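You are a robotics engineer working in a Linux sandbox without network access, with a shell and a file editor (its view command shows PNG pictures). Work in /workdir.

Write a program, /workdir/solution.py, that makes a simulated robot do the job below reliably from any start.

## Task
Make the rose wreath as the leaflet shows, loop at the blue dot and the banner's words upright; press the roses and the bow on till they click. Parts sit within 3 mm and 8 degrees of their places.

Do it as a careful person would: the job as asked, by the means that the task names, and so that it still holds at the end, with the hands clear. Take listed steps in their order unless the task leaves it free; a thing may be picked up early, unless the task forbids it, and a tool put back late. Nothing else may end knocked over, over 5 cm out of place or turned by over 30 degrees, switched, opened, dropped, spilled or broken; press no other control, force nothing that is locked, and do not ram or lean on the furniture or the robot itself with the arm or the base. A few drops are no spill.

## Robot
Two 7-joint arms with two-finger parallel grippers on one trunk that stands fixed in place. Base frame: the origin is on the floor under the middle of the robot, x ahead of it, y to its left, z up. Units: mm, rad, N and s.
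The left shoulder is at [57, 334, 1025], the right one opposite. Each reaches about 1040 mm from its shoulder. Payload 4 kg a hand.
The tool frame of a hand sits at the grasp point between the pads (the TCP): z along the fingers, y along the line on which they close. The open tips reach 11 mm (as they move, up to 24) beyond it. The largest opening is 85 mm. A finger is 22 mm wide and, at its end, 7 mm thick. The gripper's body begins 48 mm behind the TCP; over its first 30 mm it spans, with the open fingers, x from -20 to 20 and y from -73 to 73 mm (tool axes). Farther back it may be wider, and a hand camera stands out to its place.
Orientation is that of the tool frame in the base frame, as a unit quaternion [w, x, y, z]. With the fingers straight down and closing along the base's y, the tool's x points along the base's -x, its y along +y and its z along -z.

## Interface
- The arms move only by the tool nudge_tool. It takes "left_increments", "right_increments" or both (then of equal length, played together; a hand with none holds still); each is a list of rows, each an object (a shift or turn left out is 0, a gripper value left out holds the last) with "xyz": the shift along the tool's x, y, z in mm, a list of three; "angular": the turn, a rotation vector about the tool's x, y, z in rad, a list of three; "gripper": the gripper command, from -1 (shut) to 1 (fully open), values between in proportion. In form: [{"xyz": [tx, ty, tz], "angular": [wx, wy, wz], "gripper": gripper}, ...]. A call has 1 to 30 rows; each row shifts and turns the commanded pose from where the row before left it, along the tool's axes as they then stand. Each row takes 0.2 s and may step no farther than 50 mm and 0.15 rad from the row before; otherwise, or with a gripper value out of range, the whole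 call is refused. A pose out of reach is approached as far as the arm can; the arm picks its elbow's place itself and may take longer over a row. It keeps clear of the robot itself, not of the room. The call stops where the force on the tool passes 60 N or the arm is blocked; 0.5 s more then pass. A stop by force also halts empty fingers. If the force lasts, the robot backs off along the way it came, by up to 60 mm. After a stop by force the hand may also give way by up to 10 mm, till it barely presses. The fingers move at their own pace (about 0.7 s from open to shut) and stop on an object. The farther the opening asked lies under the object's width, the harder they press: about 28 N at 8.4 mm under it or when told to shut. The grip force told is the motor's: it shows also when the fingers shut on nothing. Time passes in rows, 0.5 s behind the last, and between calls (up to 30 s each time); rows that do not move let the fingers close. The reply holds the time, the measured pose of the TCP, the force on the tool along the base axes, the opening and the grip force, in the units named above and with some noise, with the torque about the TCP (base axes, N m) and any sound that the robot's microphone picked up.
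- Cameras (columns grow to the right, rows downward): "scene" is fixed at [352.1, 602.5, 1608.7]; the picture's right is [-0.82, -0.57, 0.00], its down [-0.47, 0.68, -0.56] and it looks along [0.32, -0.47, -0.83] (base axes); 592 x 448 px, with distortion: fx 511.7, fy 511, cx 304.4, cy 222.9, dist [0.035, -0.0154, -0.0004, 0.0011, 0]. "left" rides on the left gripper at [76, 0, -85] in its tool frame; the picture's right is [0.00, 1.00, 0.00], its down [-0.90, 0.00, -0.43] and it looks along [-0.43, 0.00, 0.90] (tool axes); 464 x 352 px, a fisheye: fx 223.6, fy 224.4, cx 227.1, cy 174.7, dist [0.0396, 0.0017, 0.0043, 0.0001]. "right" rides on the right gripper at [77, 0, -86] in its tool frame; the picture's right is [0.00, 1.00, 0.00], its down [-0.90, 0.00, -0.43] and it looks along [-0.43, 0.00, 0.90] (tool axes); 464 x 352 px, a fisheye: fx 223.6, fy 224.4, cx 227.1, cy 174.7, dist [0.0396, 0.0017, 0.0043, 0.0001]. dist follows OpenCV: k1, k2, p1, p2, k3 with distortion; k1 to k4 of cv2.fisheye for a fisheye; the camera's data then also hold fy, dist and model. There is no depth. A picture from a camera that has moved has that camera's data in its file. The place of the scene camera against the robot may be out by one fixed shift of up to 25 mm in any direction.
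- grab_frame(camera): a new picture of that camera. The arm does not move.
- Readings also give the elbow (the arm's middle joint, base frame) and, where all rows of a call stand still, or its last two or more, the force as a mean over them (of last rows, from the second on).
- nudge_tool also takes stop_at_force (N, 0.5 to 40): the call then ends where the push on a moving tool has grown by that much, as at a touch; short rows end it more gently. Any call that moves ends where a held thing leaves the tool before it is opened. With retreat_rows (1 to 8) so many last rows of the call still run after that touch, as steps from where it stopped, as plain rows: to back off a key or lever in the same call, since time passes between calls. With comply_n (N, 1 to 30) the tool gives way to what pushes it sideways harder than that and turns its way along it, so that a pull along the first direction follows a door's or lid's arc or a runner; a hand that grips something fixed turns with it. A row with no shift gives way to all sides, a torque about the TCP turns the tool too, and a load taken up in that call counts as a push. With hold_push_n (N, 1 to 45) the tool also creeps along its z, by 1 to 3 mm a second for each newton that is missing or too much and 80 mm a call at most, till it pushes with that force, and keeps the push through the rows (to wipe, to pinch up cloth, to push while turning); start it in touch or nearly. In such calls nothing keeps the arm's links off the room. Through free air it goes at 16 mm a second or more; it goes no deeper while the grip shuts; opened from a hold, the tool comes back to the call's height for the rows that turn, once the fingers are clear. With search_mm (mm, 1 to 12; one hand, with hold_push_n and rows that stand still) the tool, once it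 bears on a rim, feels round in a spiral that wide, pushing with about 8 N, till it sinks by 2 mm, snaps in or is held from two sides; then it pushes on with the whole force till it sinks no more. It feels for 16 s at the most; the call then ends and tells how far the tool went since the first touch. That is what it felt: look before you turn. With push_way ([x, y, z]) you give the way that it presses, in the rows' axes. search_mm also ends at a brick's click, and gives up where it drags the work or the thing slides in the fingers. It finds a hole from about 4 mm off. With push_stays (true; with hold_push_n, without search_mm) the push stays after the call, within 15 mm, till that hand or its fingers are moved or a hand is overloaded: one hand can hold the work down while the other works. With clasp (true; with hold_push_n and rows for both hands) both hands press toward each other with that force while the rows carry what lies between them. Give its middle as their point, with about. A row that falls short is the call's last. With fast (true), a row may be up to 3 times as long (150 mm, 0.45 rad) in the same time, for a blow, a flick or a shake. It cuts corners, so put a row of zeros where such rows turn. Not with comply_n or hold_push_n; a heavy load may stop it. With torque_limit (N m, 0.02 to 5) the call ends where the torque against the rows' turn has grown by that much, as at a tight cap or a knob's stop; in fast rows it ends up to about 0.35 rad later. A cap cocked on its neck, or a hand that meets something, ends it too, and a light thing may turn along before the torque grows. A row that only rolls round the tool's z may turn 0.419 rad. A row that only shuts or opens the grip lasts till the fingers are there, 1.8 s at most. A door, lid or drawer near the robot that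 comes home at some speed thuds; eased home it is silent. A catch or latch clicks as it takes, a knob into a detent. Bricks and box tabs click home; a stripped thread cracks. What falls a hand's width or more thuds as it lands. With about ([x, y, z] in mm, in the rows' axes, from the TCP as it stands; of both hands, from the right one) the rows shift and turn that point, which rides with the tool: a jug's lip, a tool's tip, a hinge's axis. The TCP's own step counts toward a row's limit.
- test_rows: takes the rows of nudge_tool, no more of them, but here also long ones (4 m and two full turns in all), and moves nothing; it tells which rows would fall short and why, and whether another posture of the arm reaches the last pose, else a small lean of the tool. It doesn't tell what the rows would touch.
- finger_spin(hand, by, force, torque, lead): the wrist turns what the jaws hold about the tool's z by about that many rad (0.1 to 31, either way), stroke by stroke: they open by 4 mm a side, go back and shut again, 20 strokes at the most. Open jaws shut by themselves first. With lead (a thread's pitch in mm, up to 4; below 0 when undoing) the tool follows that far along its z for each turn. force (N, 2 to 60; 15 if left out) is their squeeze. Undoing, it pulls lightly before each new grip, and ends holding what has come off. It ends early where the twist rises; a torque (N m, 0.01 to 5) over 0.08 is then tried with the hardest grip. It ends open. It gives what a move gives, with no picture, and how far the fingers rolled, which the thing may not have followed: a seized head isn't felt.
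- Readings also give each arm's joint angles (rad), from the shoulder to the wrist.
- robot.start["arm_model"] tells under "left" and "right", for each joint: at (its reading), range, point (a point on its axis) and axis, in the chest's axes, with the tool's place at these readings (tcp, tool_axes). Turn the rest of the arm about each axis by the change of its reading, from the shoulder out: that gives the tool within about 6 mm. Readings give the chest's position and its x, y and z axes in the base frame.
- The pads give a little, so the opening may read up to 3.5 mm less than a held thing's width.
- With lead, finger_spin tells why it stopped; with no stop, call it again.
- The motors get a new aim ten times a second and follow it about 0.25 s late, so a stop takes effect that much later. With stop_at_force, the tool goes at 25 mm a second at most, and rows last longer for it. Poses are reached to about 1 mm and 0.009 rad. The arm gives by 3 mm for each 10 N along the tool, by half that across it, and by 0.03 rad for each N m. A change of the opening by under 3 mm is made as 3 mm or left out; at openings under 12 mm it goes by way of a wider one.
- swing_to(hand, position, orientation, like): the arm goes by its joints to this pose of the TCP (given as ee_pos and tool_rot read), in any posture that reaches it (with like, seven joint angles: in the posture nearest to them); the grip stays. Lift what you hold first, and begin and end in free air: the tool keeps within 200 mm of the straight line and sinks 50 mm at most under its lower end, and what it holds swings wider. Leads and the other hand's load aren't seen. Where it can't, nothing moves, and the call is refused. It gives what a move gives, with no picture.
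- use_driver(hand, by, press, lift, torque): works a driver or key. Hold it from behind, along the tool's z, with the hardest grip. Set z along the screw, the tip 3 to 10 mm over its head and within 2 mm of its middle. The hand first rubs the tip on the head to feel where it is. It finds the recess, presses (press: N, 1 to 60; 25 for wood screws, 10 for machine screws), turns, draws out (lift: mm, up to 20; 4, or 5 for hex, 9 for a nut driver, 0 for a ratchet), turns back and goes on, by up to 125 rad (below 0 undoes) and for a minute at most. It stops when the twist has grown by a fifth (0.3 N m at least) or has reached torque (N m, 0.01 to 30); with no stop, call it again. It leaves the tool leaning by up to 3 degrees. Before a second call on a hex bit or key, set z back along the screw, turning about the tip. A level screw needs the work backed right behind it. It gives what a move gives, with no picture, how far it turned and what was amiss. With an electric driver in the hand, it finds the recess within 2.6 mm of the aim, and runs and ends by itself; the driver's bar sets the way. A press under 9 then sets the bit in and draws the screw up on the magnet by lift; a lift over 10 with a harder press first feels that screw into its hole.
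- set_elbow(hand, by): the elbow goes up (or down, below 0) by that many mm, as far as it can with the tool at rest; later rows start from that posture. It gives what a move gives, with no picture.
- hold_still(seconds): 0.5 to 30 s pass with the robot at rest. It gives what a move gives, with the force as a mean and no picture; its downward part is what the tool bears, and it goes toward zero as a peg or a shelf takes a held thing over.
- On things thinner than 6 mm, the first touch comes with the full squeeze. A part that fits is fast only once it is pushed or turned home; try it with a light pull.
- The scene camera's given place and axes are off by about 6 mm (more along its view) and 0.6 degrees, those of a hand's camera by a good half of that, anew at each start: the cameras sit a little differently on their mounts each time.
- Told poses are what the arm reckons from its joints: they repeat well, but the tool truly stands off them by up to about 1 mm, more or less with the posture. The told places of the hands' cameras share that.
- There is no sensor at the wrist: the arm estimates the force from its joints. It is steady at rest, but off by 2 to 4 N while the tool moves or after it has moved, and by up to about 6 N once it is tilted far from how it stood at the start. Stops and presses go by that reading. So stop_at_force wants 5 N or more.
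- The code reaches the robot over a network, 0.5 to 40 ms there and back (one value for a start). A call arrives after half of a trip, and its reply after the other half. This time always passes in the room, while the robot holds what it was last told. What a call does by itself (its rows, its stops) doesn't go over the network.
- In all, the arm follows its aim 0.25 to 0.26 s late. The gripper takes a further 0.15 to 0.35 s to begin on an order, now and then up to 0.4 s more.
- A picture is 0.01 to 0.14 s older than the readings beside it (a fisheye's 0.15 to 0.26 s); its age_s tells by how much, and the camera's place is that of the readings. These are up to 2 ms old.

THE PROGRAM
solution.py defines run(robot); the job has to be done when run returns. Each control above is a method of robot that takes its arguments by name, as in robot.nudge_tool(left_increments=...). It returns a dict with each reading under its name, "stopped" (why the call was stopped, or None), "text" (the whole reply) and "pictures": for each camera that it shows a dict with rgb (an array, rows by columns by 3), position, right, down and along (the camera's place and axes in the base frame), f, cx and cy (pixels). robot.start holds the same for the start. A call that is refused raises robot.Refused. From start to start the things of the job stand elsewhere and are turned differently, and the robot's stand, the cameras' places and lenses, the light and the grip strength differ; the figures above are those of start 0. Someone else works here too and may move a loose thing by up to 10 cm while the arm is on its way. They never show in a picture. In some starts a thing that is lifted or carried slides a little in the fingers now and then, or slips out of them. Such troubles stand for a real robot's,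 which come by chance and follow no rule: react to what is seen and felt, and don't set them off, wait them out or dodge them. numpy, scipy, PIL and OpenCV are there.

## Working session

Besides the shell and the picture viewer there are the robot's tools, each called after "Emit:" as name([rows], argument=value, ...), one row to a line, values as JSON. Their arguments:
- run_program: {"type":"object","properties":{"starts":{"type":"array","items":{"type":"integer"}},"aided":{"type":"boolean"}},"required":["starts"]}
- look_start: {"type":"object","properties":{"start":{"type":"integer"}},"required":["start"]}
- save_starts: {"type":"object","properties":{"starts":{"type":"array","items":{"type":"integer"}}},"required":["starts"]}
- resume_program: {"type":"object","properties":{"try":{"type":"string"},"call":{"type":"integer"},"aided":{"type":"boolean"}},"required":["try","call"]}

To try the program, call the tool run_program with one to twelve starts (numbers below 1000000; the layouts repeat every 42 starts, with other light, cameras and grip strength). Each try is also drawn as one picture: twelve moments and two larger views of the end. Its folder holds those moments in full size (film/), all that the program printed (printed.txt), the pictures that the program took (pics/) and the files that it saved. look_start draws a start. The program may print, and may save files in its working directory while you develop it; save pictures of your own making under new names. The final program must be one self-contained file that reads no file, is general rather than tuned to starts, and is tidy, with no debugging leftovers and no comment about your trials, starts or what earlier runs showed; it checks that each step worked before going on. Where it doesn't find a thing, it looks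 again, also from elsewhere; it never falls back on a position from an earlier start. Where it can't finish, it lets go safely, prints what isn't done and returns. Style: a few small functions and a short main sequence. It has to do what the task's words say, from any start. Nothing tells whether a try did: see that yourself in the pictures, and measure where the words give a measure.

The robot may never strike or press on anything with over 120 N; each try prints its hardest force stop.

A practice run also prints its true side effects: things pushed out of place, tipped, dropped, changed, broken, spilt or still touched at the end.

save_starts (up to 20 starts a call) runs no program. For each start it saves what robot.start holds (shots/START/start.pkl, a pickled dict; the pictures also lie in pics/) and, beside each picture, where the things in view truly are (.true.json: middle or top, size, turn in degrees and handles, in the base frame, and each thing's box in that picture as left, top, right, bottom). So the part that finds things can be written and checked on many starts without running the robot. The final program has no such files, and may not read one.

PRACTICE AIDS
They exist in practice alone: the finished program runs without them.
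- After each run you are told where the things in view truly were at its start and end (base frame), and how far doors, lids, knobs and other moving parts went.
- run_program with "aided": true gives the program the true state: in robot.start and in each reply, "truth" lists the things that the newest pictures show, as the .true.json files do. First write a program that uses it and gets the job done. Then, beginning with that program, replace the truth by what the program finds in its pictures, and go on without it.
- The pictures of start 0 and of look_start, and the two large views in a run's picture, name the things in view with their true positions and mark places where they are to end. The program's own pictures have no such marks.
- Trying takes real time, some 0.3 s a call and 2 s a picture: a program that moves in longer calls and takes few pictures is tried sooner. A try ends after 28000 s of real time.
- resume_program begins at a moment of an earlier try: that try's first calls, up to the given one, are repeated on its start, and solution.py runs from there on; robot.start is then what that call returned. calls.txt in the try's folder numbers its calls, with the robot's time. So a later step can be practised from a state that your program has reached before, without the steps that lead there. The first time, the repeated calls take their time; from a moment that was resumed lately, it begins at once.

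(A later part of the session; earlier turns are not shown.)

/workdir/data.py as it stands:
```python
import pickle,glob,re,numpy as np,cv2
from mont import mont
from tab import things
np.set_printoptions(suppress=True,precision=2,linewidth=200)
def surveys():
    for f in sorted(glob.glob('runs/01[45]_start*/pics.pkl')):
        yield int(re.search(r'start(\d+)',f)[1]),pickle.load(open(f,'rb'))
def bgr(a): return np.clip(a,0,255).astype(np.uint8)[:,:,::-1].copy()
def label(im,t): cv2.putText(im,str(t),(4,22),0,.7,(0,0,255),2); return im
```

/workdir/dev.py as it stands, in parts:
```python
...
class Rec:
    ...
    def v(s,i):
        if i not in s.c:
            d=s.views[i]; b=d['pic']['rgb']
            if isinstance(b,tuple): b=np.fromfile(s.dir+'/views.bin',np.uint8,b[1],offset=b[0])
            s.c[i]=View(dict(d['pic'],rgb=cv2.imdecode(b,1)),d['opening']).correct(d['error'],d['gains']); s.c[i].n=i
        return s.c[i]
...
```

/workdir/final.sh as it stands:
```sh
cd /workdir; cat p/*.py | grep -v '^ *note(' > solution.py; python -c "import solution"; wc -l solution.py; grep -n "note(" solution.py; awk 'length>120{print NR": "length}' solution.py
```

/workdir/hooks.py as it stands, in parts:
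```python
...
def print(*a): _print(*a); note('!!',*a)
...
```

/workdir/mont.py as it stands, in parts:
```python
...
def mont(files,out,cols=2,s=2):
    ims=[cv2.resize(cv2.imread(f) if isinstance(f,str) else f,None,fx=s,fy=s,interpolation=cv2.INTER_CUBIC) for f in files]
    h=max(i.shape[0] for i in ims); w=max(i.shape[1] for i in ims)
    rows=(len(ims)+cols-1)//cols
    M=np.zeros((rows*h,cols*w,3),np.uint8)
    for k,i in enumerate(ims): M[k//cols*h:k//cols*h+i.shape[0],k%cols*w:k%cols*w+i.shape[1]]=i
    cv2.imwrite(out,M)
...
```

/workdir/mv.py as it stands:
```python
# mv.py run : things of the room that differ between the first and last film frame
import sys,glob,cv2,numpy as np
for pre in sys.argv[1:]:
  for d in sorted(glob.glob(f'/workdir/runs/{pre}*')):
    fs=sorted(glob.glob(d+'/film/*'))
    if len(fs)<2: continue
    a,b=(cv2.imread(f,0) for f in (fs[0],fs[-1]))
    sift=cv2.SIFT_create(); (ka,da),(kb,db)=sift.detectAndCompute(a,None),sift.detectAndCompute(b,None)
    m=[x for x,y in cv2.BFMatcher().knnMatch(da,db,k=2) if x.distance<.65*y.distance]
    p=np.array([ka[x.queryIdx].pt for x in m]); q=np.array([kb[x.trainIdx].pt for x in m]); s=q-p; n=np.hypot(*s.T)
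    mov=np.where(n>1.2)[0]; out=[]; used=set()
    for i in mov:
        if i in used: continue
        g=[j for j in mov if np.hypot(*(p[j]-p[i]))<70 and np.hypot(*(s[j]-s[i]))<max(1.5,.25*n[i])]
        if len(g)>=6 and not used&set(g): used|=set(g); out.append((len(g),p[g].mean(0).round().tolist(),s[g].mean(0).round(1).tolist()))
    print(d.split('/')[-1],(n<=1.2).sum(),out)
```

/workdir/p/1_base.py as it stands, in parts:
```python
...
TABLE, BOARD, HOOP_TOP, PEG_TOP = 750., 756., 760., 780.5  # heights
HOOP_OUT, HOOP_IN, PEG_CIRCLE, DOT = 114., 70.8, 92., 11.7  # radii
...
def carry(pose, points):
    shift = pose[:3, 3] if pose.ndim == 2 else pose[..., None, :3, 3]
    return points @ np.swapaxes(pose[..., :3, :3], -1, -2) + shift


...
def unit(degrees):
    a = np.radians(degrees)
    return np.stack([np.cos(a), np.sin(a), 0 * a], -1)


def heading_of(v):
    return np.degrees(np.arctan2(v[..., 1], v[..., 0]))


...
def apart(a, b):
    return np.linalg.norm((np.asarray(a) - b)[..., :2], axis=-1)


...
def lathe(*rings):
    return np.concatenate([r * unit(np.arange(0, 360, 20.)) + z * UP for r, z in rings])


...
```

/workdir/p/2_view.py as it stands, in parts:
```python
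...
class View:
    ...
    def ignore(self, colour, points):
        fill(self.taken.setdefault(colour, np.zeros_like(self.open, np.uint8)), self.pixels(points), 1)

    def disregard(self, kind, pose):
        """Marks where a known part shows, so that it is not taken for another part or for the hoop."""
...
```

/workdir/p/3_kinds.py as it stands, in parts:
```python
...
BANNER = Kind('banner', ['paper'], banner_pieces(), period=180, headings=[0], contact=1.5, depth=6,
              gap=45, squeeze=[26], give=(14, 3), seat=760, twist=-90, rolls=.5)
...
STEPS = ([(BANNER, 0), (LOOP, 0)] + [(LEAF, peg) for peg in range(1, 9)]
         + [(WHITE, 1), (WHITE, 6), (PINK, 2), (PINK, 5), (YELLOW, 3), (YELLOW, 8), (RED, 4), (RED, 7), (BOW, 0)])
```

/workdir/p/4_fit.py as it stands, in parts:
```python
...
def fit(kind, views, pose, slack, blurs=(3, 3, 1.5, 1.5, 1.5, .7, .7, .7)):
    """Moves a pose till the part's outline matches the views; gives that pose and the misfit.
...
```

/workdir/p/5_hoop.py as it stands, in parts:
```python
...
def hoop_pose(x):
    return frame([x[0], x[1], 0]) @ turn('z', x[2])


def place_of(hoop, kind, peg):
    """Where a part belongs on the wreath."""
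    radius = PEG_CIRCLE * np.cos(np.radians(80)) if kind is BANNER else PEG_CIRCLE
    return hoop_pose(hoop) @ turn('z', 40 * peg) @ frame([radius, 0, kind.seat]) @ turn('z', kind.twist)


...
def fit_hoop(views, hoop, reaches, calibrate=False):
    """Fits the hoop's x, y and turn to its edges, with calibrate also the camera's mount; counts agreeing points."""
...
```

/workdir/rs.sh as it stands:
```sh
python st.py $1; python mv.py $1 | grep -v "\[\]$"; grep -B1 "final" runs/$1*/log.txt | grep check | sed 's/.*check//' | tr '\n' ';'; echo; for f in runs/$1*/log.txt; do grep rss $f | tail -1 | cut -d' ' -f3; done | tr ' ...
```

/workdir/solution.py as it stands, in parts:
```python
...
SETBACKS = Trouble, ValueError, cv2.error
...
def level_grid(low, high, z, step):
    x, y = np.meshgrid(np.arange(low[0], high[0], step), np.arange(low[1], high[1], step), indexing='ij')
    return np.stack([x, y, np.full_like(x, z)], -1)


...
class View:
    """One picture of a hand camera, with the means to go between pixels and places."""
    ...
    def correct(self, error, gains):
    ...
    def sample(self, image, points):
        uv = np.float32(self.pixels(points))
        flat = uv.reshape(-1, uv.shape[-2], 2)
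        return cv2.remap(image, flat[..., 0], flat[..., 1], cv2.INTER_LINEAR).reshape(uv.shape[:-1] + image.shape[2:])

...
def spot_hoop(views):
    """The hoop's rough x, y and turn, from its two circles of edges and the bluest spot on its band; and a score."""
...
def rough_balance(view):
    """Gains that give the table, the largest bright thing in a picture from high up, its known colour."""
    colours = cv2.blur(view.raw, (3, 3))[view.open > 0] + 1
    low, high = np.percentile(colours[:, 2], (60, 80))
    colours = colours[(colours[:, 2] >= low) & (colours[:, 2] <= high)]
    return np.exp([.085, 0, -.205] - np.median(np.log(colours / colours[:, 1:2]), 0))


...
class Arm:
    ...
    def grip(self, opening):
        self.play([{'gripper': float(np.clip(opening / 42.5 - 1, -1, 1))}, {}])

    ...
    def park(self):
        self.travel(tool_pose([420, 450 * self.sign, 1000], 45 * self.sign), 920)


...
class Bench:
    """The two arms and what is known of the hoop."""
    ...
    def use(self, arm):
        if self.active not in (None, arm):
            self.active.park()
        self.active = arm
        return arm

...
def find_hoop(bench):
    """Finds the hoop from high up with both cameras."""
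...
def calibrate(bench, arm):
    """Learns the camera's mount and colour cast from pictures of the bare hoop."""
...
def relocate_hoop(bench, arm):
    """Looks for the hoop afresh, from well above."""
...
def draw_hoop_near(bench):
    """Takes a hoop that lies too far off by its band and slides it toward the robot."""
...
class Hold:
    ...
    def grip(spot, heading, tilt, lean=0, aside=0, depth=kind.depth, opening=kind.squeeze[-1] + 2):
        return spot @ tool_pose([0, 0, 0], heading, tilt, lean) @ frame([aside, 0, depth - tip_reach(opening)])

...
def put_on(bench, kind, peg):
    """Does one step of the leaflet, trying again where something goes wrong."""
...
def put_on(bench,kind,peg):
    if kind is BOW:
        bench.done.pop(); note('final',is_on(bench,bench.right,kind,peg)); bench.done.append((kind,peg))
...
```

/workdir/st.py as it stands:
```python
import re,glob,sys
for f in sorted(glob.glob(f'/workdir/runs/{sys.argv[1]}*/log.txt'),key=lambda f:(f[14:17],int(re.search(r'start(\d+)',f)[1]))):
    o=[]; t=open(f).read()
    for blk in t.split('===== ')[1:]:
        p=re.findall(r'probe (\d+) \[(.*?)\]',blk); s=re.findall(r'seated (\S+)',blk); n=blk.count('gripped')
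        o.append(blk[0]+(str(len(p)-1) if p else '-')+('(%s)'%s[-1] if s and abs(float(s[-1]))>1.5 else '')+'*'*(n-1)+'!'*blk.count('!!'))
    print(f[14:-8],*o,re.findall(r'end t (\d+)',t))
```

Emit:
run_program(starts=[349,354,355,362,364,369,371,377])

```text
start 349: the program ran to its end; ended at 1050 s after 734 calls; force stops 0; side effects: none; picture: runs/076_start349/film.png
truly, at the start (base frame, mm): wreath hoop middle [630.0, -39.0, 765.0], turned -83.0 degrees; greeting banner middle [748.0, 261.0, 769.0], turned -89.0 degrees; hanging loop middle [656.0, 169.0, 769.0], turned -179.0 degrees; leaf pair middle [535.0, 347.0, 768.0], turned -89.0 degrees; leaf pair middle [538.0, 255.0, 768.0], turned -89.0 degrees; leaf pair middle [540.0, 163.0, 768.0], turned -89.0 degrees; leaf pair middle [593.0, 349.0, 768.0], turned -89.0 degrees; leaf pair middle [596.0, 257.0, 768.0], turned -89.0 degrees; leaf pair middle [598.0, 165.0, 768.0], turned -89.0 degrees; leaf pair middle [651.0, 350.0, 768.0], turned -89.0 degrees; leaf pair middle [654.0, 258.0, 768.0], turned -89.0 degrees; wreath rose middle [705.0, -349.0, 774.0], turned -16.0 degrees; wreath rose middle [553.0, -210.0, 774.0], turned -94.0 degrees; wreath rose middle [788.0, -329.0, 774.0], turned -69.0 degrees; wreath rose middle [499.0, -434.0, 774.0], turned 55.0 degrees; wreath rose middle [598.0, -420.0, 774.0], turned 129.0 degrees
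truly, at the end (base frame, mm): wreath hoop middle [618.0, -40.0, 765.0], turned -83.0 degrees; greeting banner middle [635.0, -38.0, 761.0], turned -83.0 degrees; hanging loop middle [729.0, -26.0, 765.0], turned -83.0 degrees; leaf pair middle [697.0, -89.0, 767.0], turned -13.0 degrees; leaf pair middle [646.0, -128.0, 767.0], turned -52.0 degrees; leaf pair middle [536.0, -82.0, 767.0], turned -132.0 degrees; leaf pair middle [562.0, 35.0, 767.0], turned 148.0 degrees; leaf pair middle [527.0, -19.0, 767.0], turned -172.0 degrees; leaf pair middle [582.0, -125.0, 767.0], turned -95.0 degrees; leaf pair middle [682.0, 29.0, 767.0], turned -113.0 degrees; leaf pair middle [623.0, 53.0, 767.0], turned -72.0 degrees; wreath rose middle [681.0, 29.0, 789.0], turned -108.0 degrees; wreath rose middle [536.0, -82.0, 789.0], turned -78.0 degrees; wreath rose middle [697.0, -90.0, 789.0], turned -54.0 degrees; wreath rose middle [528.0, -19.0, 789.0], turned 32.0 degrees; wreath rose middle [623.0, 53.0, 789.0], turned -167.0 degrees
Peg 3: the left arm was stopped: stopped in row 4 (left hand): the held thing left the tool; the commanded pose is now the measured one.

start 354: the program ran to its end; ended at 945 s after 684 calls; force stops 0; side effects: none; picture: runs/076_start354/film.png
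truly, at the start (base frame, mm): wreath hoop middle [675.0, -77.0, 765.0], turned -92.0 degrees; greeting banner middle [735.0, 205.0, 769.0], turned -90.0 degrees; hanging loop middle [641.0, 116.0, 769.0], turned 180.0 degrees; leaf pair middle [525.0, 297.0, 768.0], turned -90.0 degrees; leaf pair middle [525.0, 205.0, 768.0], turned -90.0 degrees; leaf pair middle [525.0, 113.0, 768.0], turned -90.0 degrees; leaf pair middle [583.0, 297.0, 768.0], turned -90.0 degrees; leaf pair middle [583.0, 205.0, 768.0], turned -90.0 degrees; leaf pair middle [583.0, 113.0, 768.0], turned -90.0 degrees; leaf pair middle [641.0, 297.0, 768.0], turned -90.0 degrees; leaf pair middle [641.0, 205.0, 768.0], turned -90.0 degrees; wreath rose middle [646.0, -357.0, 774.0], turned -17.0 degrees; wreath rose middle [520.0, -312.0, 774.0], turned -158.0 degrees; wreath rose middle [819.0, -376.0, 765.0], turned 46.0 degrees; wreath rose middle [586.0, -521.0, 774.0], turned -140.0 degrees; wreath rose middle [670.0, -486.0, 774.0], turned -67.0 degrees
truly, at the end (base frame, mm): wreath hoop middle [604.0, -80.0, 765.0], turned -93.0 degrees; greeting banner middle [620.0, -81.0, 761.0], turned -93.0 degrees; hanging loop middle [715.0, -86.0, 765.0], turned -93.0 degrees; leaf pair middle [671.0, -143.0, 767.0], turned -24.0 degrees; leaf pair middle [515.0, -106.0, 767.0], turned -142.0 degrees; leaf pair middle [615.0, -172.0, 767.0], turned -64.0 degrees; leaf pair middle [562.0, 3.0, 767.0], turned -42.0 degrees; leaf pair middle [678.0, -24.0, 767.0], turned -122.0 degrees; leaf pair middle [625.0, 11.0, 767.0], turned -83.0 degrees; leaf pair middle [519.0, -43.0, 767.0], turned 178.0 degrees; leaf pair middle [553.0, -157.0, 767.0], turned -103.0 degrees; wreath rose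 middle [678.0, -24.0, 789.0], turned 13.0 degrees; wreath rose middle [625.0, 11.0, 789.0], turned -149.0 degrees; wreath rose middle [671.0, -143.0, 789.0], turned -8.0 degrees; wreath rose middle [615.0, -172.0, 789.0], turned -158.0 degrees; wreath rose middle [515.0, -106.0, 789.0], turned -71.0 degrees

start 355: the program ran to its end; ended at 1002 s after 735 calls; force stops 0; side effects: none; picture: runs/076_start355/film.png
truly, at the start (base frame, mm): wreath hoop middle [623.0, -47.0, 765.0], turned -91.0 degrees; greeting banner middle [740.0, 244.0, 769.0], turned -93.0 degrees; hanging loop middle [641.0, 160.0, 769.0], turned 177.0 degrees; leaf pair middle [535.0, 348.0, 768.0], turned -93.0 degrees; leaf pair middle [530.0, 256.0, 768.0], turned -93.0 degrees; leaf pair middle [525.0, 164.0, 768.0], turned -93.0 degrees; leaf pair middle [593.0, 344.0, 768.0], turned -93.0 degrees; leaf pair middle [588.0, 252.0, 768.0], turned -93.0 degrees; leaf pair middle [583.0, 161.0, 768.0], turned -93.0 degrees; leaf pair middle [651.0, 341.0, 768.0], turned -93.0 degrees; leaf pair middle [646.0, 249.0, 768.0], turned -93.0 degrees; wreath rose middle [672.0, -344.0, 774.0], turned -65.0 degrees; wreath rose middle [543.0, -211.0, 774.0], turned -23.0 degrees; wreath rose middle [749.0, -362.0, 774.0], turned 30.0 degrees; wreath rose middle [562.0, -512.0, 765.0], turned -156.0 degrees; wreath rose middle [595.0, -382.0, 774.0], turned 84.0 degrees
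truly, at the end (base frame, mm): wreath hoop middle [624.0, -44.0, 765.0], turned -92.0 degrees; greeting banner middle [641.0, -45.0, 761.0], turned -92.0 degrees; hanging loop middle [736.0, -48.0, 765.0], turned -92.0 degrees; leaf pair middle [538.0, -10.0, 767.0], turned 178.0 degrees; leaf pair middle [576.0, -123.0, 767.0], turned -101.0 degrees; leaf pair middle [694.0, -106.0, 767.0], turned -21.0 degrees; leaf pair middle [581.0, 38.0, 767.0], turned -41.0 degrees; leaf pair middle [536.0, -73.0, 767.0], turned -141.0 degrees; leaf pair middle [644.0, 47.0, 767.0], turned -81.0 degrees; leaf pair middle [637.0, -137.0, 767.0], turned -61.0 degrees; leaf pair middle [698.0, 13.0, 767.0], turned 59.0 degrees; wreath rose middle [697.0, 13.0, 789.0], turned -129.0 degrees; wreath rose middle [536.0, -73.0, 789.0], turned -8.0 degrees; wreath rose middle [694.0, -106.0, 789.0], turned 52.0 degrees; wreath rose middle [637.0, -136.0, 789.0], turned -39.0 degrees; wreath rose middle [643.0, 47.0, 789.0], turned 129.0 degrees

start 362: the program ran to its end; ended at 938 s after 698 calls; force stops 0; side effects: none; picture: runs/076_start362/film.png
truly, at the start (base frame, mm): wreath hoop middle [591.0, 10.0, 765.0], turned -95.0 degrees; greeting banner middle [677.0, 298.0, 769.0], turned -91.0 degrees; hanging loop middle [582.0, 211.0, 769.0], turned 179.0 degrees; leaf pair middle [469.0, 393.0, 768.0], turned -91.0 degrees; leaf pair middle [467.0, 301.0, 768.0], turned -91.0 degrees; leaf pair middle [466.0, 209.0, 768.0], turned -91.0 degrees; leaf pair middle [527.0, 392.0, 768.0], turned -91.0 degrees; leaf pair middle [525.0, 300.0, 768.0], turned -91.0 degrees; leaf pair middle [524.0, 208.0, 768.0], turned -91.0 degrees; leaf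 pair middle [585.0, 391.0, 768.0], turned -91.0 degrees; leaf pair middle [583.0, 300.0, 768.0], turned -91.0 degrees; wreath rose middle [585.0, -306.0, 774.0], turned -124.0 degrees; wreath rose middle [518.0, -224.0, 774.0], turned 147.0 degrees; wreath rose middle [701.0, -281.0, 774.0], turned 93.0 degrees; wreath rose middle [457.0, -361.0, 774.0], turned 179.0 degrees; wreath rose middle [594.0, -415.0, 774.0], turned 4.0 degrees
truly, at the end (base frame, mm): wreath hoop middle [592.0, 9.0, 765.0], turned -95.0 degrees; greeting banner middle [608.0, 8.0, 761.0], turned -96.0 degrees; hanging loop middle [703.0, 0.0, 765.0], turned -94.0 degrees; leaf pair middle [657.0, -57.0, 767.0], turned -24.0 degrees; leaf pair middle [599.0, -83.0, 767.0], turned -65.0 degrees; leaf pair middle [668.0, 62.0, 767.0], turned -125.0 degrees; leaf pair middle [502.0, -15.0, 767.0], turned -145.0 degrees; leaf pair middle [538.0, -66.0, 767.0], turned -104.0 degrees; leaf pair middle [553.0, 94.0, 767.0], turned -45.0 degrees; leaf pair middle [508.0, 49.0, 767.0], turned -5.0 degrees; wreath rose middle [668.0, 62.0, 789.0], turned -175.0 degrees; wreath rose middle [616.0, 99.0, 789.0], turned 135.0 degrees; wreath rose middle [657.0, -57.0, 789.0], turned 111.0 degrees; wreath rose middle [508.0, 49.0, 789.0], turned 139.0 degrees; wreath rose middle [502.0, -15.0, 789.0], turned 48.0 degrees; wreath rose middle [538.0, -67.0, 789.0], turned 15.0 degrees

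start 364: the program ran to its end; ended at 911 s after 661 calls; force stops 0; side effects: none; picture: runs/076_start364/film.png
truly, at the start (base frame, mm): wreath hoop middle [691.0, 7.0, 765.0], turned -96.0 degrees; greeting banner middle [735.0, 310.0, 769.0], turned -88.0 degrees; hanging loop middle [645.0, 217.0, 769.0], turned -178.0 degrees; leaf pair middle [521.0, 393.0, 768.0], turned -88.0 degrees; leaf pair middle [525.0, 301.0, 768.0], turned -88.0 degrees; leaf pair middle [529.0, 210.0, 768.0], turned -88.0 degrees; leaf pair middle [579.0, 396.0, 768.0], turned -88.0 degrees; leaf pair middle [583.0, 304.0, 768.0], turned -88.0 degrees; leaf pair middle [587.0, 212.0, 768.0], turned -88.0 degrees; leaf pair middle [637.0, 398.0, 768.0], turned -88.0 degrees; leaf pair middle [641.0, 306.0, 768.0], turned -88.0 degrees; wreath rose middle [614.0, -328.0, 774.0], turned 134.0 degrees; wreath rose middle [577.0, -203.0, 774.0], turned -120.0 degrees; wreath rose middle [781.0, -319.0, 774.0], turned 92.0 degrees; wreath rose middle [575.0, -402.0, 774.0], turned -75.0 degrees; wreath rose middle [714.0, -375.0, 774.0], turned 26.0 degrees
truly, at the end (base frame, mm): wreath hoop middle [621.0, 9.0, 765.0], turned -95.0 degrees; greeting banner middle [637.0, 8.0, 761.0], turned -95.0 degrees; hanging loop middle [732.0, 0.0, 765.0], turned -95.0 degrees; leaf pair middle [581.0, 93.0, 767.0], turned -45.0 degrees; leaf pair middle [687.0, -56.0, 767.0], turned -24.0 degrees; leaf pair middle [568.0, -66.0, 767.0], turned -105.0 degrees; leaf pair middle [537.0, 49.0, 767.0], turned -5.0 degrees; leaf pair middle [645.0, 100.0, 767.0], turned -84.0 degrees; leaf pair middle [629.0, -83.0, 767.0], turned -65.0 degrees; leaf pair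 middle [696.0, 62.0, 767.0], turned -125.0 degrees; leaf pair middle [532.0, -15.0, 767.0], turned -145.0 degrees; wreath rose middle [697.0, 63.0, 789.0], turned 37.0 degrees; wreath rose middle [531.0, -15.0, 789.0], turned -107.0 degrees; wreath rose middle [581.0, 93.0, 789.0], turned 124.0 degrees; wreath rose middle [629.0, -83.0, 789.0], turned -11.0 degrees; wreath rose middle [645.0, 99.0, 789.0], turned 70.0 degrees

start 369: the program ran to its end; ended at 1038 s after 750 calls; force stops 0; side effects: none; picture: runs/076_start369/film.png
truly, at the start (base frame, mm): wreath hoop middle [637.0, -49.0, 765.0], turned -93.0 degrees; greeting banner middle [687.0, 248.0, 769.0], turned -92.0 degrees; hanging loop middle [590.0, 162.0, 769.0], turned 178.0 degrees; leaf pair middle [481.0, 347.0, 768.0], turned -92.0 degrees; leaf pair middle [477.0, 255.0, 768.0], turned -92.0 degrees; leaf pair middle [474.0, 163.0, 768.0], turned -92.0 degrees; leaf pair middle [539.0, 345.0, 768.0], turned -92.0 degrees; leaf pair middle [535.0, 253.0, 768.0], turned -92.0 degrees; leaf pair middle [532.0, 161.0, 768.0], turned -92.0 degrees; leaf pair middle [596.0, 343.0, 768.0], turned -92.0 degrees; leaf pair middle [593.0, 251.0, 768.0], turned -92.0 degrees; wreath rose middle [541.0, -394.0, 774.0], turned -85.0 degrees; wreath rose middle [428.0, -221.0, 765.0], turned 113.0 degrees; wreath rose middle [709.0, -332.0, 774.0], turned -61.0 degrees; wreath rose middle [474.0, -435.0, 774.0], turned 165.0 degrees; wreath rose middle [574.0, -483.0, 774.0], turned 34.0 degrees
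truly, at the end (base frame, mm): wreath hoop middle [621.0, -48.0, 765.0], turned -92.0 degrees; greeting banner middle [638.0, -48.0, 761.0], turned -92.0 degrees; hanging loop middle [732.0, -53.0, 765.0], turned -93.0 degrees; leaf pair middle [633.0, -141.0, 767.0], turned -61.0 degrees; leaf pair middle [578.0, 34.0, 767.0], turned -40.0 degrees; leaf pair middle [572.0, -127.0, 767.0], turned -102.0 degrees; leaf pair middle [534.0, -13.0, 767.0], turned 179.0 degrees; leaf pair middle [532.0, -77.0, 767.0], turned -141.0 degrees; leaf pair middle [690.0, -111.0, 767.0], turned -22.0 degrees; leaf pair middle [641.0, 42.0, 767.0], turned -82.0 degrees; leaf pair middle [694.0, 8.0, 767.0], turned -121.0 degrees; wreath rose middle [694.0, 9.0, 789.0], turned -178.0 degrees; wreath rose middle [532.0, -77.0, 789.0], turned -173.0 degrees; wreath rose middle [578.0, 34.0, 789.0], turned -22.0 degrees; wreath rose middle [535.0, -13.0, 789.0], turned -156.0 degrees; wreath rose middle [641.0, 42.0, 789.0], turned 82.0 degrees

start 371: the program ran to its end; ended at 776 s after 597 calls; force stops 0; side effects: none; picture: runs/076_start371/film.png
truly, at the start (base frame, mm): wreath hoop middle [534.0, -14.0, 765.0], turned -91.0 degrees; greeting banner middle [637.0, 308.0, 769.0], turned -87.0 degrees; hanging loop middle [547.0, 214.0, 769.0], turned -177.0 degrees; leaf pair middle [423.0, 390.0, 768.0], turned -87.0 degrees; leaf pair middle [427.0, 298.0, 768.0], turned -87.0 degrees; leaf pair middle [432.0, 206.0, 768.0], turned -87.0 degrees; leaf pair middle [481.0, 393.0, 768.0], turned -87.0 degrees; leaf pair middle [485.0, 301.0, 768.0], turned -87.0 degrees; leaf pair middle [489.0, 209.0, 768.0], turned -87.0 degrees; leaf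 pair middle [539.0, 395.0, 768.0], turned -87.0 degrees; leaf pair middle [543.0, 303.0, 768.0], turned -87.0 degrees; wreath rose middle [543.0, -289.0, 774.0], turned 158.0 degrees; wreath rose middle [399.0, -191.0, 774.0], turned 120.0 degrees; wreath rose middle [621.0, -285.0, 774.0], turned 143.0 degrees; wreath rose middle [425.0, -431.0, 774.0], turned 91.0 degrees; wreath rose middle [535.0, -369.0, 774.0], turned -35.0 degrees
truly, at the end (base frame, mm): wreath hoop middle [532.0, -14.0, 765.0], turned -91.0 degrees; greeting banner middle [549.0, -15.0, 761.0], turned -91.0 degrees; hanging loop middle [644.0, -17.0, 765.0], turned -91.0 degrees; leaf pair middle [547.0, -106.0, 767.0], turned -61.0 degrees; leaf pair middle [485.0, -94.0, 767.0], turned -101.0 degrees; leaf pair middle [445.0, 19.0, 767.0], turned 179.0 degrees; leaf pair middle [550.0, 77.0, 767.0], turned -81.0 degrees; leaf pair middle [487.0, 67.0, 767.0], turned -41.0 degrees; leaf pair middle [603.0, -75.0, 767.0], turned -20.0 degrees; leaf pair middle [605.0, 45.0, 767.0], turned -121.0 degrees; leaf pair middle [445.0, -44.0, 767.0], turned -141.0 degrees; wreath rose middle [605.0, 44.0, 789.0], turned -171.0 degrees; wreath rose middle [550.0, 77.0, 789.0], turned 139.0 degrees; wreath rose middle [487.0, 67.0, 789.0], turned -180.0 degrees; wreath rose middle [446.0, 19.0, 789.0], turned 73.0 degrees; wreath rose middle [444.0, -45.0, 789.0], turned 12.0 degrees

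start 377: the program ran to its end; ended at 909 s after 658 calls; force stops 0; side effects: none; picture: runs/076_start377/film.png
truly, at the start (base frame, mm): wreath hoop middle [670.0, -138.0, 765.0], turned -94.0 degrees; greeting banner middle [736.0, 161.0, 769.0], turned -87.0 degrees; hanging loop middle [646.0, 67.0, 769.0], turned -177.0 degrees; leaf pair middle [521.0, 242.0, 768.0], turned -87.0 degrees; leaf pair middle [526.0, 150.0, 768.0], turned -87.0 degrees; leaf pair middle [531.0, 58.0, 768.0], turned -87.0 degrees; leaf pair middle [579.0, 245.0, 768.0], turned -87.0 degrees; leaf pair middle [584.0, 153.0, 768.0], turned -87.0 degrees; leaf pair middle [589.0, 61.0, 768.0], turned -87.0 degrees; leaf pair middle [637.0, 248.0, 768.0], turned -87.0 degrees; leaf pair middle [642.0, 156.0, 768.0], turned -87.0 degrees; wreath rose middle [646.0, -461.0, 774.0], turned -6.0 degrees; wreath rose middle [572.0, -313.0, 774.0], turned -4.0 degrees; wreath rose middle [793.0, -459.0, 774.0], turned -81.0 degrees; wreath rose middle [555.0, -601.0, 765.0], turned 5.0 degrees; wreath rose middle [628.0, -541.0, 774.0], turned 30.0 degrees
truly, at the end (base frame, mm): wreath hoop middle [553.0, -135.0, 765.0], turned -93.0 degrees; greeting banner middle [569.0, -136.0, 761.0], turned -93.0 degrees; hanging loop middle [664.0, -142.0, 765.0], turned -93.0 degrees; leaf pair middle [467.0, -99.0, 767.0], turned 177.0 degrees; leaf pair middle [564.0, -227.0, 767.0], turned -63.0 degrees; leaf pair middle [512.0, -52.0, 767.0], turned -43.0 degrees; leaf pair middle [501.0, -213.0, 767.0], turned -103.0 degrees; leaf pair middle [628.0, -80.0, 767.0], turned -121.0 degrees; leaf pair middle [463.0, -162.0, 767.0], turned -143.0 degrees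; leaf pair middle [621.0, -199.0, 767.0], turned -23.0 degrees; leaf pair middle [574.0, -46.0, 767.0], turned -84.0 degrees; wreath rose middle [628.0, -80.0, 789.0], turned 27.0 degrees; wreath rose middle [464.0, -162.0, 789.0], turned 10.0 degrees; wreath rose middle [620.0, -199.0, 789.0], turned -61.0 degrees; wreath rose middle [564.0, -228.0, 789.0], turned 112.0 degrees; wreath rose middle [574.0, -45.0, 789.0], turned 81.0 degrees
```

```bash
cd /workdir; sh rs.sh 076
```

```text
076_start349 b0 l0 l0 l0 l0*! l0 l0 l0 l0 l0 w0 w0* p0 p0 y0 y0 r0 r0 b0 ['1050']
076_start354 b0 l0 l0 l0 l0 l0 l3 l0 l0 l0 w0 w4 p0 p0 y0 y0* r0 r0 b0 ['944']
076_start355 b0 l0 l0 l0 l0 l0 l0 l0 l4 l0 w0 w0 p0 p0 y0 y0 r0 r0* b0* ['1002']
076_start362 b0 l0 l0 l0 l0 l0 l0 l3 l0 l0 w0 w0 p0 p0 y0 y0 r0 r0* b0 ['938']
076_start364 b0 l0 l0 l0 l0 l0 l0 l0 l0 l0 w0 w0 p0 p0 y3 y0 r0 r0 b0* ['910']
076_start369 b0 l0 l0 l0 l3 l0 l0 l0 l4 l0 w0 w0 p0 p0** y0 y0 r0 r0 b0 ['1037']
076_start371 b0 l0 l0 l0 l0 l0 l0 l0 l0 l0 w0 w0 p0 p0 y0 y0 r0 r0 b0 ['775']
076_start377 b0 l0 l0 l2 l0 l0 l0 l0 l0 l0 w0 w0 p0 p0 y0 y0 r0 r0* b0 ['908']
 <0.2 0.3 1.5|-1.0 -0.1 0.0> 0.04; <1.0 0.6 1.5|-0.1 -0.1 0.0> 0.05; <0.2 0.8 1.5|0.3 -0.1 -0.1> 0.04; <-0.0 0.4 1.5|-0.1 -0.2 -0.1> 0.04; <0.0 0.5 1.5|-0.4 -0.1 -0.1> 0.04; <-0.5 0.2 1.5|-0.3 -0.1 0.1> 0.05; <0.2 0.5 1.5|0.6 -0.3 -0.1> 0.05; <1.3 0.8 1.5|-1.3 -0.3 -0.0> 0.05;
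232 232 237 234 210 242 209 232 
```

View /workdir/runs/076_start377/film.png

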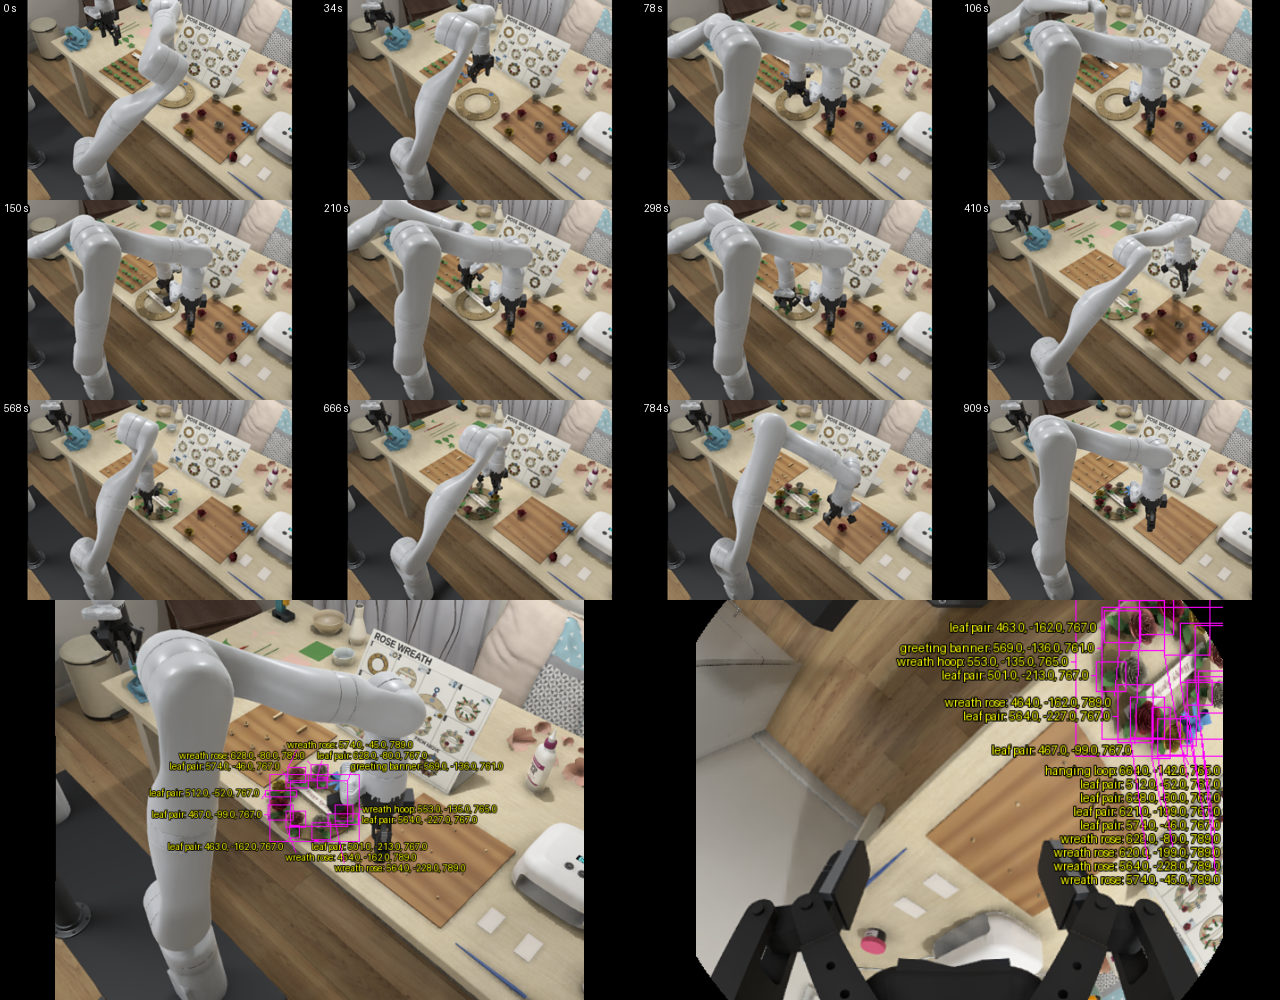

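```bash
cd /workdir; ls runs/076_start377/pics | wc -l; ls runs/076_start377/pics | tail -6; du -sh runs/076_start377/pics runs; df -h /workdir | tail -1; cat runs/076_start377/pics/$(ls runs/076_start377/pics | grep json | tail -1) | head -c 900; tail -5 runs/076_start377/calls.txt | cut -c1-200; cat mkx.py; cat x2.py
```

```text
306
701_right.json
701_right.png
708_right.json
708_right.png
710_right.json
710_right.png
38M	runs/076_start377/pics
14G	runs
/dev/vda        252G   16G   66G  19% /
{"position": [646.8, -112.8, 942.1], "right": [0.9984, -0.0572, -0.0006], "down": [-0.0513, -0.9002, 0.4326], "along": [-0.0252, -0.4318, -0.9016], "f": 223.6, "cx": 227.1, "cy": 174.7, "fy": 224.4, "dist": [0.0396, 0.0017, 0.0043, 0.0001], "model": "fisheye", "age_s": 0.217}654 902.7 s grab_frame
655 904.7 s nudge_tool
656 904.7 s grab_frame
657 906.0 s nudge_tool
658 908.9 s nudge_tool
# mkx.py run tailfile : dev solution = program + hooks(without run) + calibration of that run + tail
import sys,pickle,glob,re,zlib,base64
import numpy as np
d=pickle.load(open(f'runs/{sys.argv[1]}/rec.pkl','rb'))
cal={v['side']:(np.round(v['error'],3).tolist(),np.round(v['gains'],3).tolist()) for v in d['views']}
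src=''.join(open(f).read()+'\n' for f in sorted(glob.glob('p/*.py')))
h=re.sub(r'\nLIFT=.*','\nLIFT=0',open('hooks.py').read())
sky=base64.b64encode(zlib.compress(pickle.dumps(d['sky'].astype(np.int16))))
src+=h+f'\nimport zlib,base64\nSKY={sky}\nCAL={cal}\nHOOP={d["hoop"].tolist()}\n'+'''
def setup(robot):
    b=Bench(robot); _B[0]=b; b.hoop=np.array(HOOP); b.home=b.centre()
    for a in b.arms: a.error,a.gains=map(np.array,CAL[a.side]); a.board=np.float32([[400,-600],[900,-600],[900,600],[400,600]])
    b.skyline.height=pickle.loads(zlib.decompress(base64.b64decode(SKY)))*1.; b.drawn_to=1e3; b.skyline.carve=lambda v:None
    return b
'''+open(sys.argv[2]).read()+'\n'+' '.join(sys.argv[3:])+'\n'
open('solution.py','w').write(src)
def _run(robot):
    b=setup(robot); b.done=STEPS[:N0]; kind=STEPS[N0][0]; arm=b.right if kind.top else b.left
    b.home=np.r_[HOME,HOOP_TOP] if HOME else b.home
    arm.pose=arm.measured(); arm.grip(40); arm.go(raised(arm.pose,30))
    first=next(search(b,arm,kind)); arm.leads[kind].insert(0,first)
    if LEAD: arm.leads[kind].insert(0,frame([*LEAD,TABLE]))
    for k,p in STEPS[N0:N1]: put_on(b,k,p)
HOME=None
```

```bash
cd /workdir; cat > t71.py <<'E'
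from dev import *
import os,time
def note(*a): pass
for d in sorted(glob.glob('runs/07[456]*')):
    R=Rec(d.split('/')[1]); v=R.v(len(R.views)-2); hoop,ag=fit_hoop([v],R.hoop,(9,4,2,1.5)); o=[]; t=time.time()
    parts=[(k,place_of(hoop,k,p)) for k,p in STEPS]
    for i,(k,goal) in enumerate(parts):
        if k is BANNER: continue
        w=deepcopy(v)
        w.ignore('blue',carry(hoop_pose(hoop), PEG_CIRCLE*unit(0.))+lathe((DOT,HOOP_TOP)))
        for kk,p in parts[:i]+parts[i+1:]: w.disregard(kk,p)
        seen,m=fit(k,[w],goal,(4,4,.1,1,1,10)); off=np.linalg.inv(goal)@seen
        o.append('%s%.0f/%.0f/%02d'%(k.name[0],apart(off[:3,3],0),heading_of(off[:3,0])*(k not in ROSES),m*100))
    print(d[5:8],d[-3:],ag,*o,'%.0fs'%(time.time()-t))
E
python t71.py
```

```text
074 330 152 l1/-1/55 l0/-1/35 l1/0/41 l1/-0/52 l2/-1/62 l1/0/60 l3/4/42 l2/2/35 l2/1/31 w4/0/10 w3/0/09 p0/0/07 p1/-0/06 y0/0/06 y1/-0/09 r1/-0/04 r1/-0/15 b1/-0/07 1s
074 331 154 l0/1/16 l1/0/52 l2/-0/60 l2/0/53 l2/-0/49 l1/0/42 l2/-1/39 l2/-4/42 l3/-4/45 w0/-0/07 w0/-0/07 p0/-0/14 p1/0/07 y1/0/05 y1/-0/10 r1/-0/06 r0/-0/06 b1/-1/05 1s
074 333 120 l1/-1/26 l2/-3/46 l2/0/53 l3/-0/61 l1/1/61 l3/2/45 l3/2/39 l2/0/40 l3/-2/40 w1/-0/09 w2/0/06 p0/-0/06 p0/0/08 y0/0/05 y1/-0/12 r1/-0/05 r1/-0/05 b1/-1/06 1s
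074 334 129 l0/0/26 l0/-2/42 l0/0/47 l0/1/52 l3/0/59 l2/1/50 l2/2/42 l2/1/39 l3/-1/38 w0/-0/06 w2/0/07 p1/0/06 p1/0/06 y1/0/04 y1/0/10 r1/0/04 r1/-0/05 b1/1/06 1s
074 336 143 l1/-1/50 l1/-1/33 l0/-3/41 l0/-0/56 l1/-1/61 l2/0/58 l3/5/39 l2/3/34 l2/0/31 w2/0/09 w3/0/09 p1/0/07 p0/0/06 y0/-0/04 y1/0/12 r0/0/05 r1/0/05 b2/-2/08 1s
074 337 128 l0/1/18 l1/1/51 l1/0/63 l1/0/53 l0/1/52 l1/-1/44 l1/-0/38 l2/-2/39 l3/-3/40 w1/0/08 w1/0/08 p1/-0/09 p1/-0/07 y1/-0/05 y1/-0/08 r2/-0/05 r1/0/05 b1/1/06 1s
074 338 118 l0/-1/17 l1/0/46 l3/1/60 l2/1/55 l2/3/46 l2/1/42 l2/0/38 l2/-1/39 l4/-2/42 w1/0/09 w2/0/07 p0/0/08 p1/-0/10 y0/-0/05 y1/-0/09 r1/-0/14 r1/-0/05 b1/-0/06 1s
074 339 147 l1/-1/53 l1/0/32 l1/-1/37 l2/-1/47 l2/-1/62 l3/-1/54 l3/6/43 l3/4/32 l3/-1/28 w3/0/10 w3/0/07 p1/-0/08 p2/0/08 y1/-0/04 y2/-0/14 r2/-0/15 r2/0/11 b2/-0/07 1s
075 340 130 l1/-1/57 l3/-3/38 l1/0/43 l0/1/56 l2/-1/63 l2/-0/54 l3/7/42 l2/5/33 l3/-2/29 w3/-0/07 w3/0/07 p1/-0/07 p1/-0/13 y1/-0/05 y2/-0/12 r2/0/07 r1/-0/06 b2/-1/08 1s
075 341 116 l1/3/14 l2/2/36 l1/0/34 l3/-3/34 l2/-1/40 l1/0/40 l1/1/45 l1/-1/61 l2/0/56 w1/-0/06 w1/0/04 p2/-0/10 p0/0/09 y1/0/11 y0/0/04 r1/-0/14 r1/-0/04 b1/0/06 1s
075 342 152 l0/-1/47 l1/-1/34 l0/0/39 l1/-1/48 l1/-1/62 l2/-1/58 l2/6/44 l2/3/34 l3/-0/31 w1/-0/07 w3/0/08 p1/0/17 p1/0/06 y1/-0/05 y1/-0/11 r1/-0/04 r1/0/04 b2/-1/07 1s
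075 343 149 l1/2/59 l2/-7/42 l2/2/44 l3/1/49 l3/3/61 l3/3/57 l1/0/42 l2/1/38 l2/-2/34 w3/-0/08 w2/0/12 p3/0/08 p3/-0/07 y3/-0/05 y2/0/09 r3/0/04 r2/-0/14 b3/2/07 1s
075 344 138 l0/0/23 l2/-1/42 l1/1/53 l1/-0/58 l3/1/55 l2/1/47 l2/3/39 l3/1/40 l2/-2/38 w0/-0/06 w1/0/08 p1/0/06 p1/0/08 y1/-0/04 y1/0/07 r1/0/05 r1/-0/04 b1/-0/06 1s
075 345 146 l0/0/17 l1/-0/45 l2/1/59 l1/-0/53 l2/-0/48 l2/1/40 l3/-0/37 l3/-3/39 l1/-2/42 w0/0/07 w1/0/09 p0/0/06 p0/0/08 y0/-0/06 y0/0/06 r0/-0/06 r0/-0/05 b1/-0/05 1s
075 346 133 l2/-1/55 l1/-1/35 l1/0/44 l0/0/58 l2/-1/66 l2/1/53 l2/5/42 l2/4/35 l4/-1/31 w3/0/08 w2/0/08 p1/-0/08 p0/-0/09 y1/0/06 y2/0/14 r0/-0/18 r1/0/06 b2/-1/09 1s
075 347 125 l0/-2/29 l2/-4/45 l2/-0/57 l2/-1/52 l3/-0/57 l2/-1/51 l2/2/41 l2/2/39 l4/-0/37 w1/-0/08 w2/0/07 p0/-0/13 p1/-0/09 y0/0/04 y2/0/13 r1/0/05 r2/0/17 b1/-0/06 1s
076 349 135 l0/-0/23 l1/1/44 l2/0/50 l2/0/56 l2/-1/58 l2/1/48 l2/-0/40 l2/-0/41 l2/-2/39 w1/0/09 w2/0/11 p0/0/06 p1/-0/12 y1/0/05 y1/0/08 r0/-0/04 r0/-0/06 b1/-1/05 1s
076 354 135 l0/0/17 l1/2/47 l2/2/61 l2/1/52 l2/1/50 l2/1/43 l2/-1/38 l1/-1/41 l3/-3/41 w1/0/07 w2/0/05 p0/0/07 p0/-0/08 y1/-0/07 y1/0/07 r0/-0/07 r0/0/14 b1/1/05 1s
076 355 135 l1/-0/24 l1/1/39 l1/2/49 l2/1/51 l2/-0/59 l2/-0/52 l2/-0/44 l2/1/40 l1/-1/40 w1/0/07 w0/-0/07 p0/0/06 p1/-0/07 y1/0/05 y1/-0/08 r0/-0/08 r0/0/05 b1/1/06 1s
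076 362 137 l0/-1/25 l3/-1/46 l3/1/52 l2/-1/52 l4/1/56 l3/2/51 l2/3/41 l3/2/40 l3/0/40 w1/0/07 w3/0/06 p1/0/07 p1/0/14 y1/-0/04 y2/-0/09 r1/0/04 r1/0/10 b2/-1/06 1s
076 364 143 l1/-1/51 l1/-1/35 l0/1/41 l1/-1/53 l2/-1/62 l3/-1/55 l3/5/41 l3/2/32 l3/0/30 w2/-0/12 w3/0/08 p1/0/11 p1/0/07 y1/-0/05 y2/0/10 r1/0/04 r1/-0/12 b1/-1/07 1s
076 369 130 l1/-1/23 l2/-1/48 l3/-1/58 l3/1/60 l2/1/57 l3/1/47 l2/1/41 l2/1/40 l3/-2/38 w2/0/09 w1/0/05 p0/-0/08 p1/0/07 y0/-0/06 y1/0/12 r1/0/04 r1/-0/13 b1/-1/05 1s
076 371 147 l0/0/16 l1/0/56 l2/0/59 l2/-0/53 l1/1/46 l2/1/41 l2/-2/39 l2/-2/39 l2/-3/45 w0/-0/09 w1/0/08 p0/0/05 p1/-0/07 y0/0/05 y0/-0/07 r1/0/05 r1/0/05 b1/1/05 1s
076 377 128 l0/0/17 l2/4/51 l3/-2/61 l2/0/55 l2/1/51 l1/1/43 l3/1/38 l3/-3/38 l2/-1/43 w0/0/08 w1/0/08 p0/-0/07 p1/-0/06 y0/-0/05 y1/0/07 r2/-0/07 r1/0/06 b1/-0/05 1s
```

```bash
cd /workdir; cat > p/9_main.py <<'E'
def look_over(bench):
    """Looks at the finished wreath from above; a rose or bow that does not show at its place counts as not done."""
    bench.right.grip(85)
    view = relocate_hoop(bench, bench.use(bench.right))
    places = {step: place_of(bench.hoop, *step) for step in bench.done}
    for (kind, peg), goal in places.items():
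        if kind.top:
            alone = deepcopy(view)
            for other in places.keys() - {(kind, peg)}:
                alone.disregard(other[0], places[other])
            seen, misfit = fit(kind, [alone], goal, (4, 4, .1, 1, 1, 10))
            note('over', kind.name, np.linalg.inv(goal) @ seen, misfit)
            if misfit > .45 or apart(seen[:3, 3], goal[:3, 3]) > 7:
                bench.done.remove((kind, peg))


def run(robot):
    bench = Bench(robot)
    try:
        find_hoop(bench)
        draw_hoop_near(bench)
        for arm in (bench.right, bench.left):
            calibrate(bench, arm)
        for kind, peg in STEPS:
            put_on(bench, kind, peg)
        look_over(bench)
    except (*SETBACKS, robot.Refused) as trouble:
        print(f'Stopped: {trouble}.')
    for arm in bench.arms:
        with suppress(Trouble):
            arm.park()
    missing = [f'{kind.name} on peg {peg}' for kind, peg in STEPS if (kind, peg) not in bench.done]
    print(f'Not done: {", ".join(missing)}.' if missing else 'The wreath is done.')
E
sh final.sh; cp solution.py final_a.py; grep -n -B3 -A3 "^def look_over" solution.py; awk 'NF==0{b++; if(b>2) print "blank run at",NR; next} {b=0}' solution.py; grep -n " $" solution.py | head
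cat > tv.py <<'E'
# tv.py run : the last picture of each try, straightened onto the wreath's level with the blue dot's side up
import sys,glob,json,re
from dev import *
def note(*a): pass
ims=[]
for d in sorted(glob.glob(f'runs/{sys.argv[1]}*')):
    f=sorted(glob.glob(d+'/pics/*_right.png'),key=lambda f:int(f.split('/')[-1].split('_')[0]))[-1]
    p=json.load(open(f[:-3]+'json')); p['rgb']=cv2.imread(f)[...,::-1].copy(); v=View(p,85); v.correct(np.zeros(6),rough_balance(v))
    h,ag=fit_hoop([v],spot_hoop([v])[0],(9,4,2,1.5))
    g=level_grid((-150,-140),(150,140),785,.75)[::-1,::-1]; g=carry(hoop_pose(h),g.reshape(-1,3)).reshape(g.shape)
    im=v.sample(v.rgb,g); im=np.uint8(np.clip(im*220/np.percentile(im,95),0,255))[...,::-1].copy()
    cv2.putText(im,d.split('start')[1],(3,18),0,.6,(0,0,255),2); ims.append(im)
mont(ims,'v/a.png',4,1)
E
```

```text
1733 solution.py
1699-    raise Trouble(f'the {kind.name} for peg {peg} could not be put on')
1700-
1701-
1702:def look_over(bench):
1703-    """Looks at the finished wreath from above; a rose or bow that does not show at its place counts as not done."""
1704-    bench.right.grip(85)
1705-    view = relocate_hoop(bench, bench.use(bench.right))
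```

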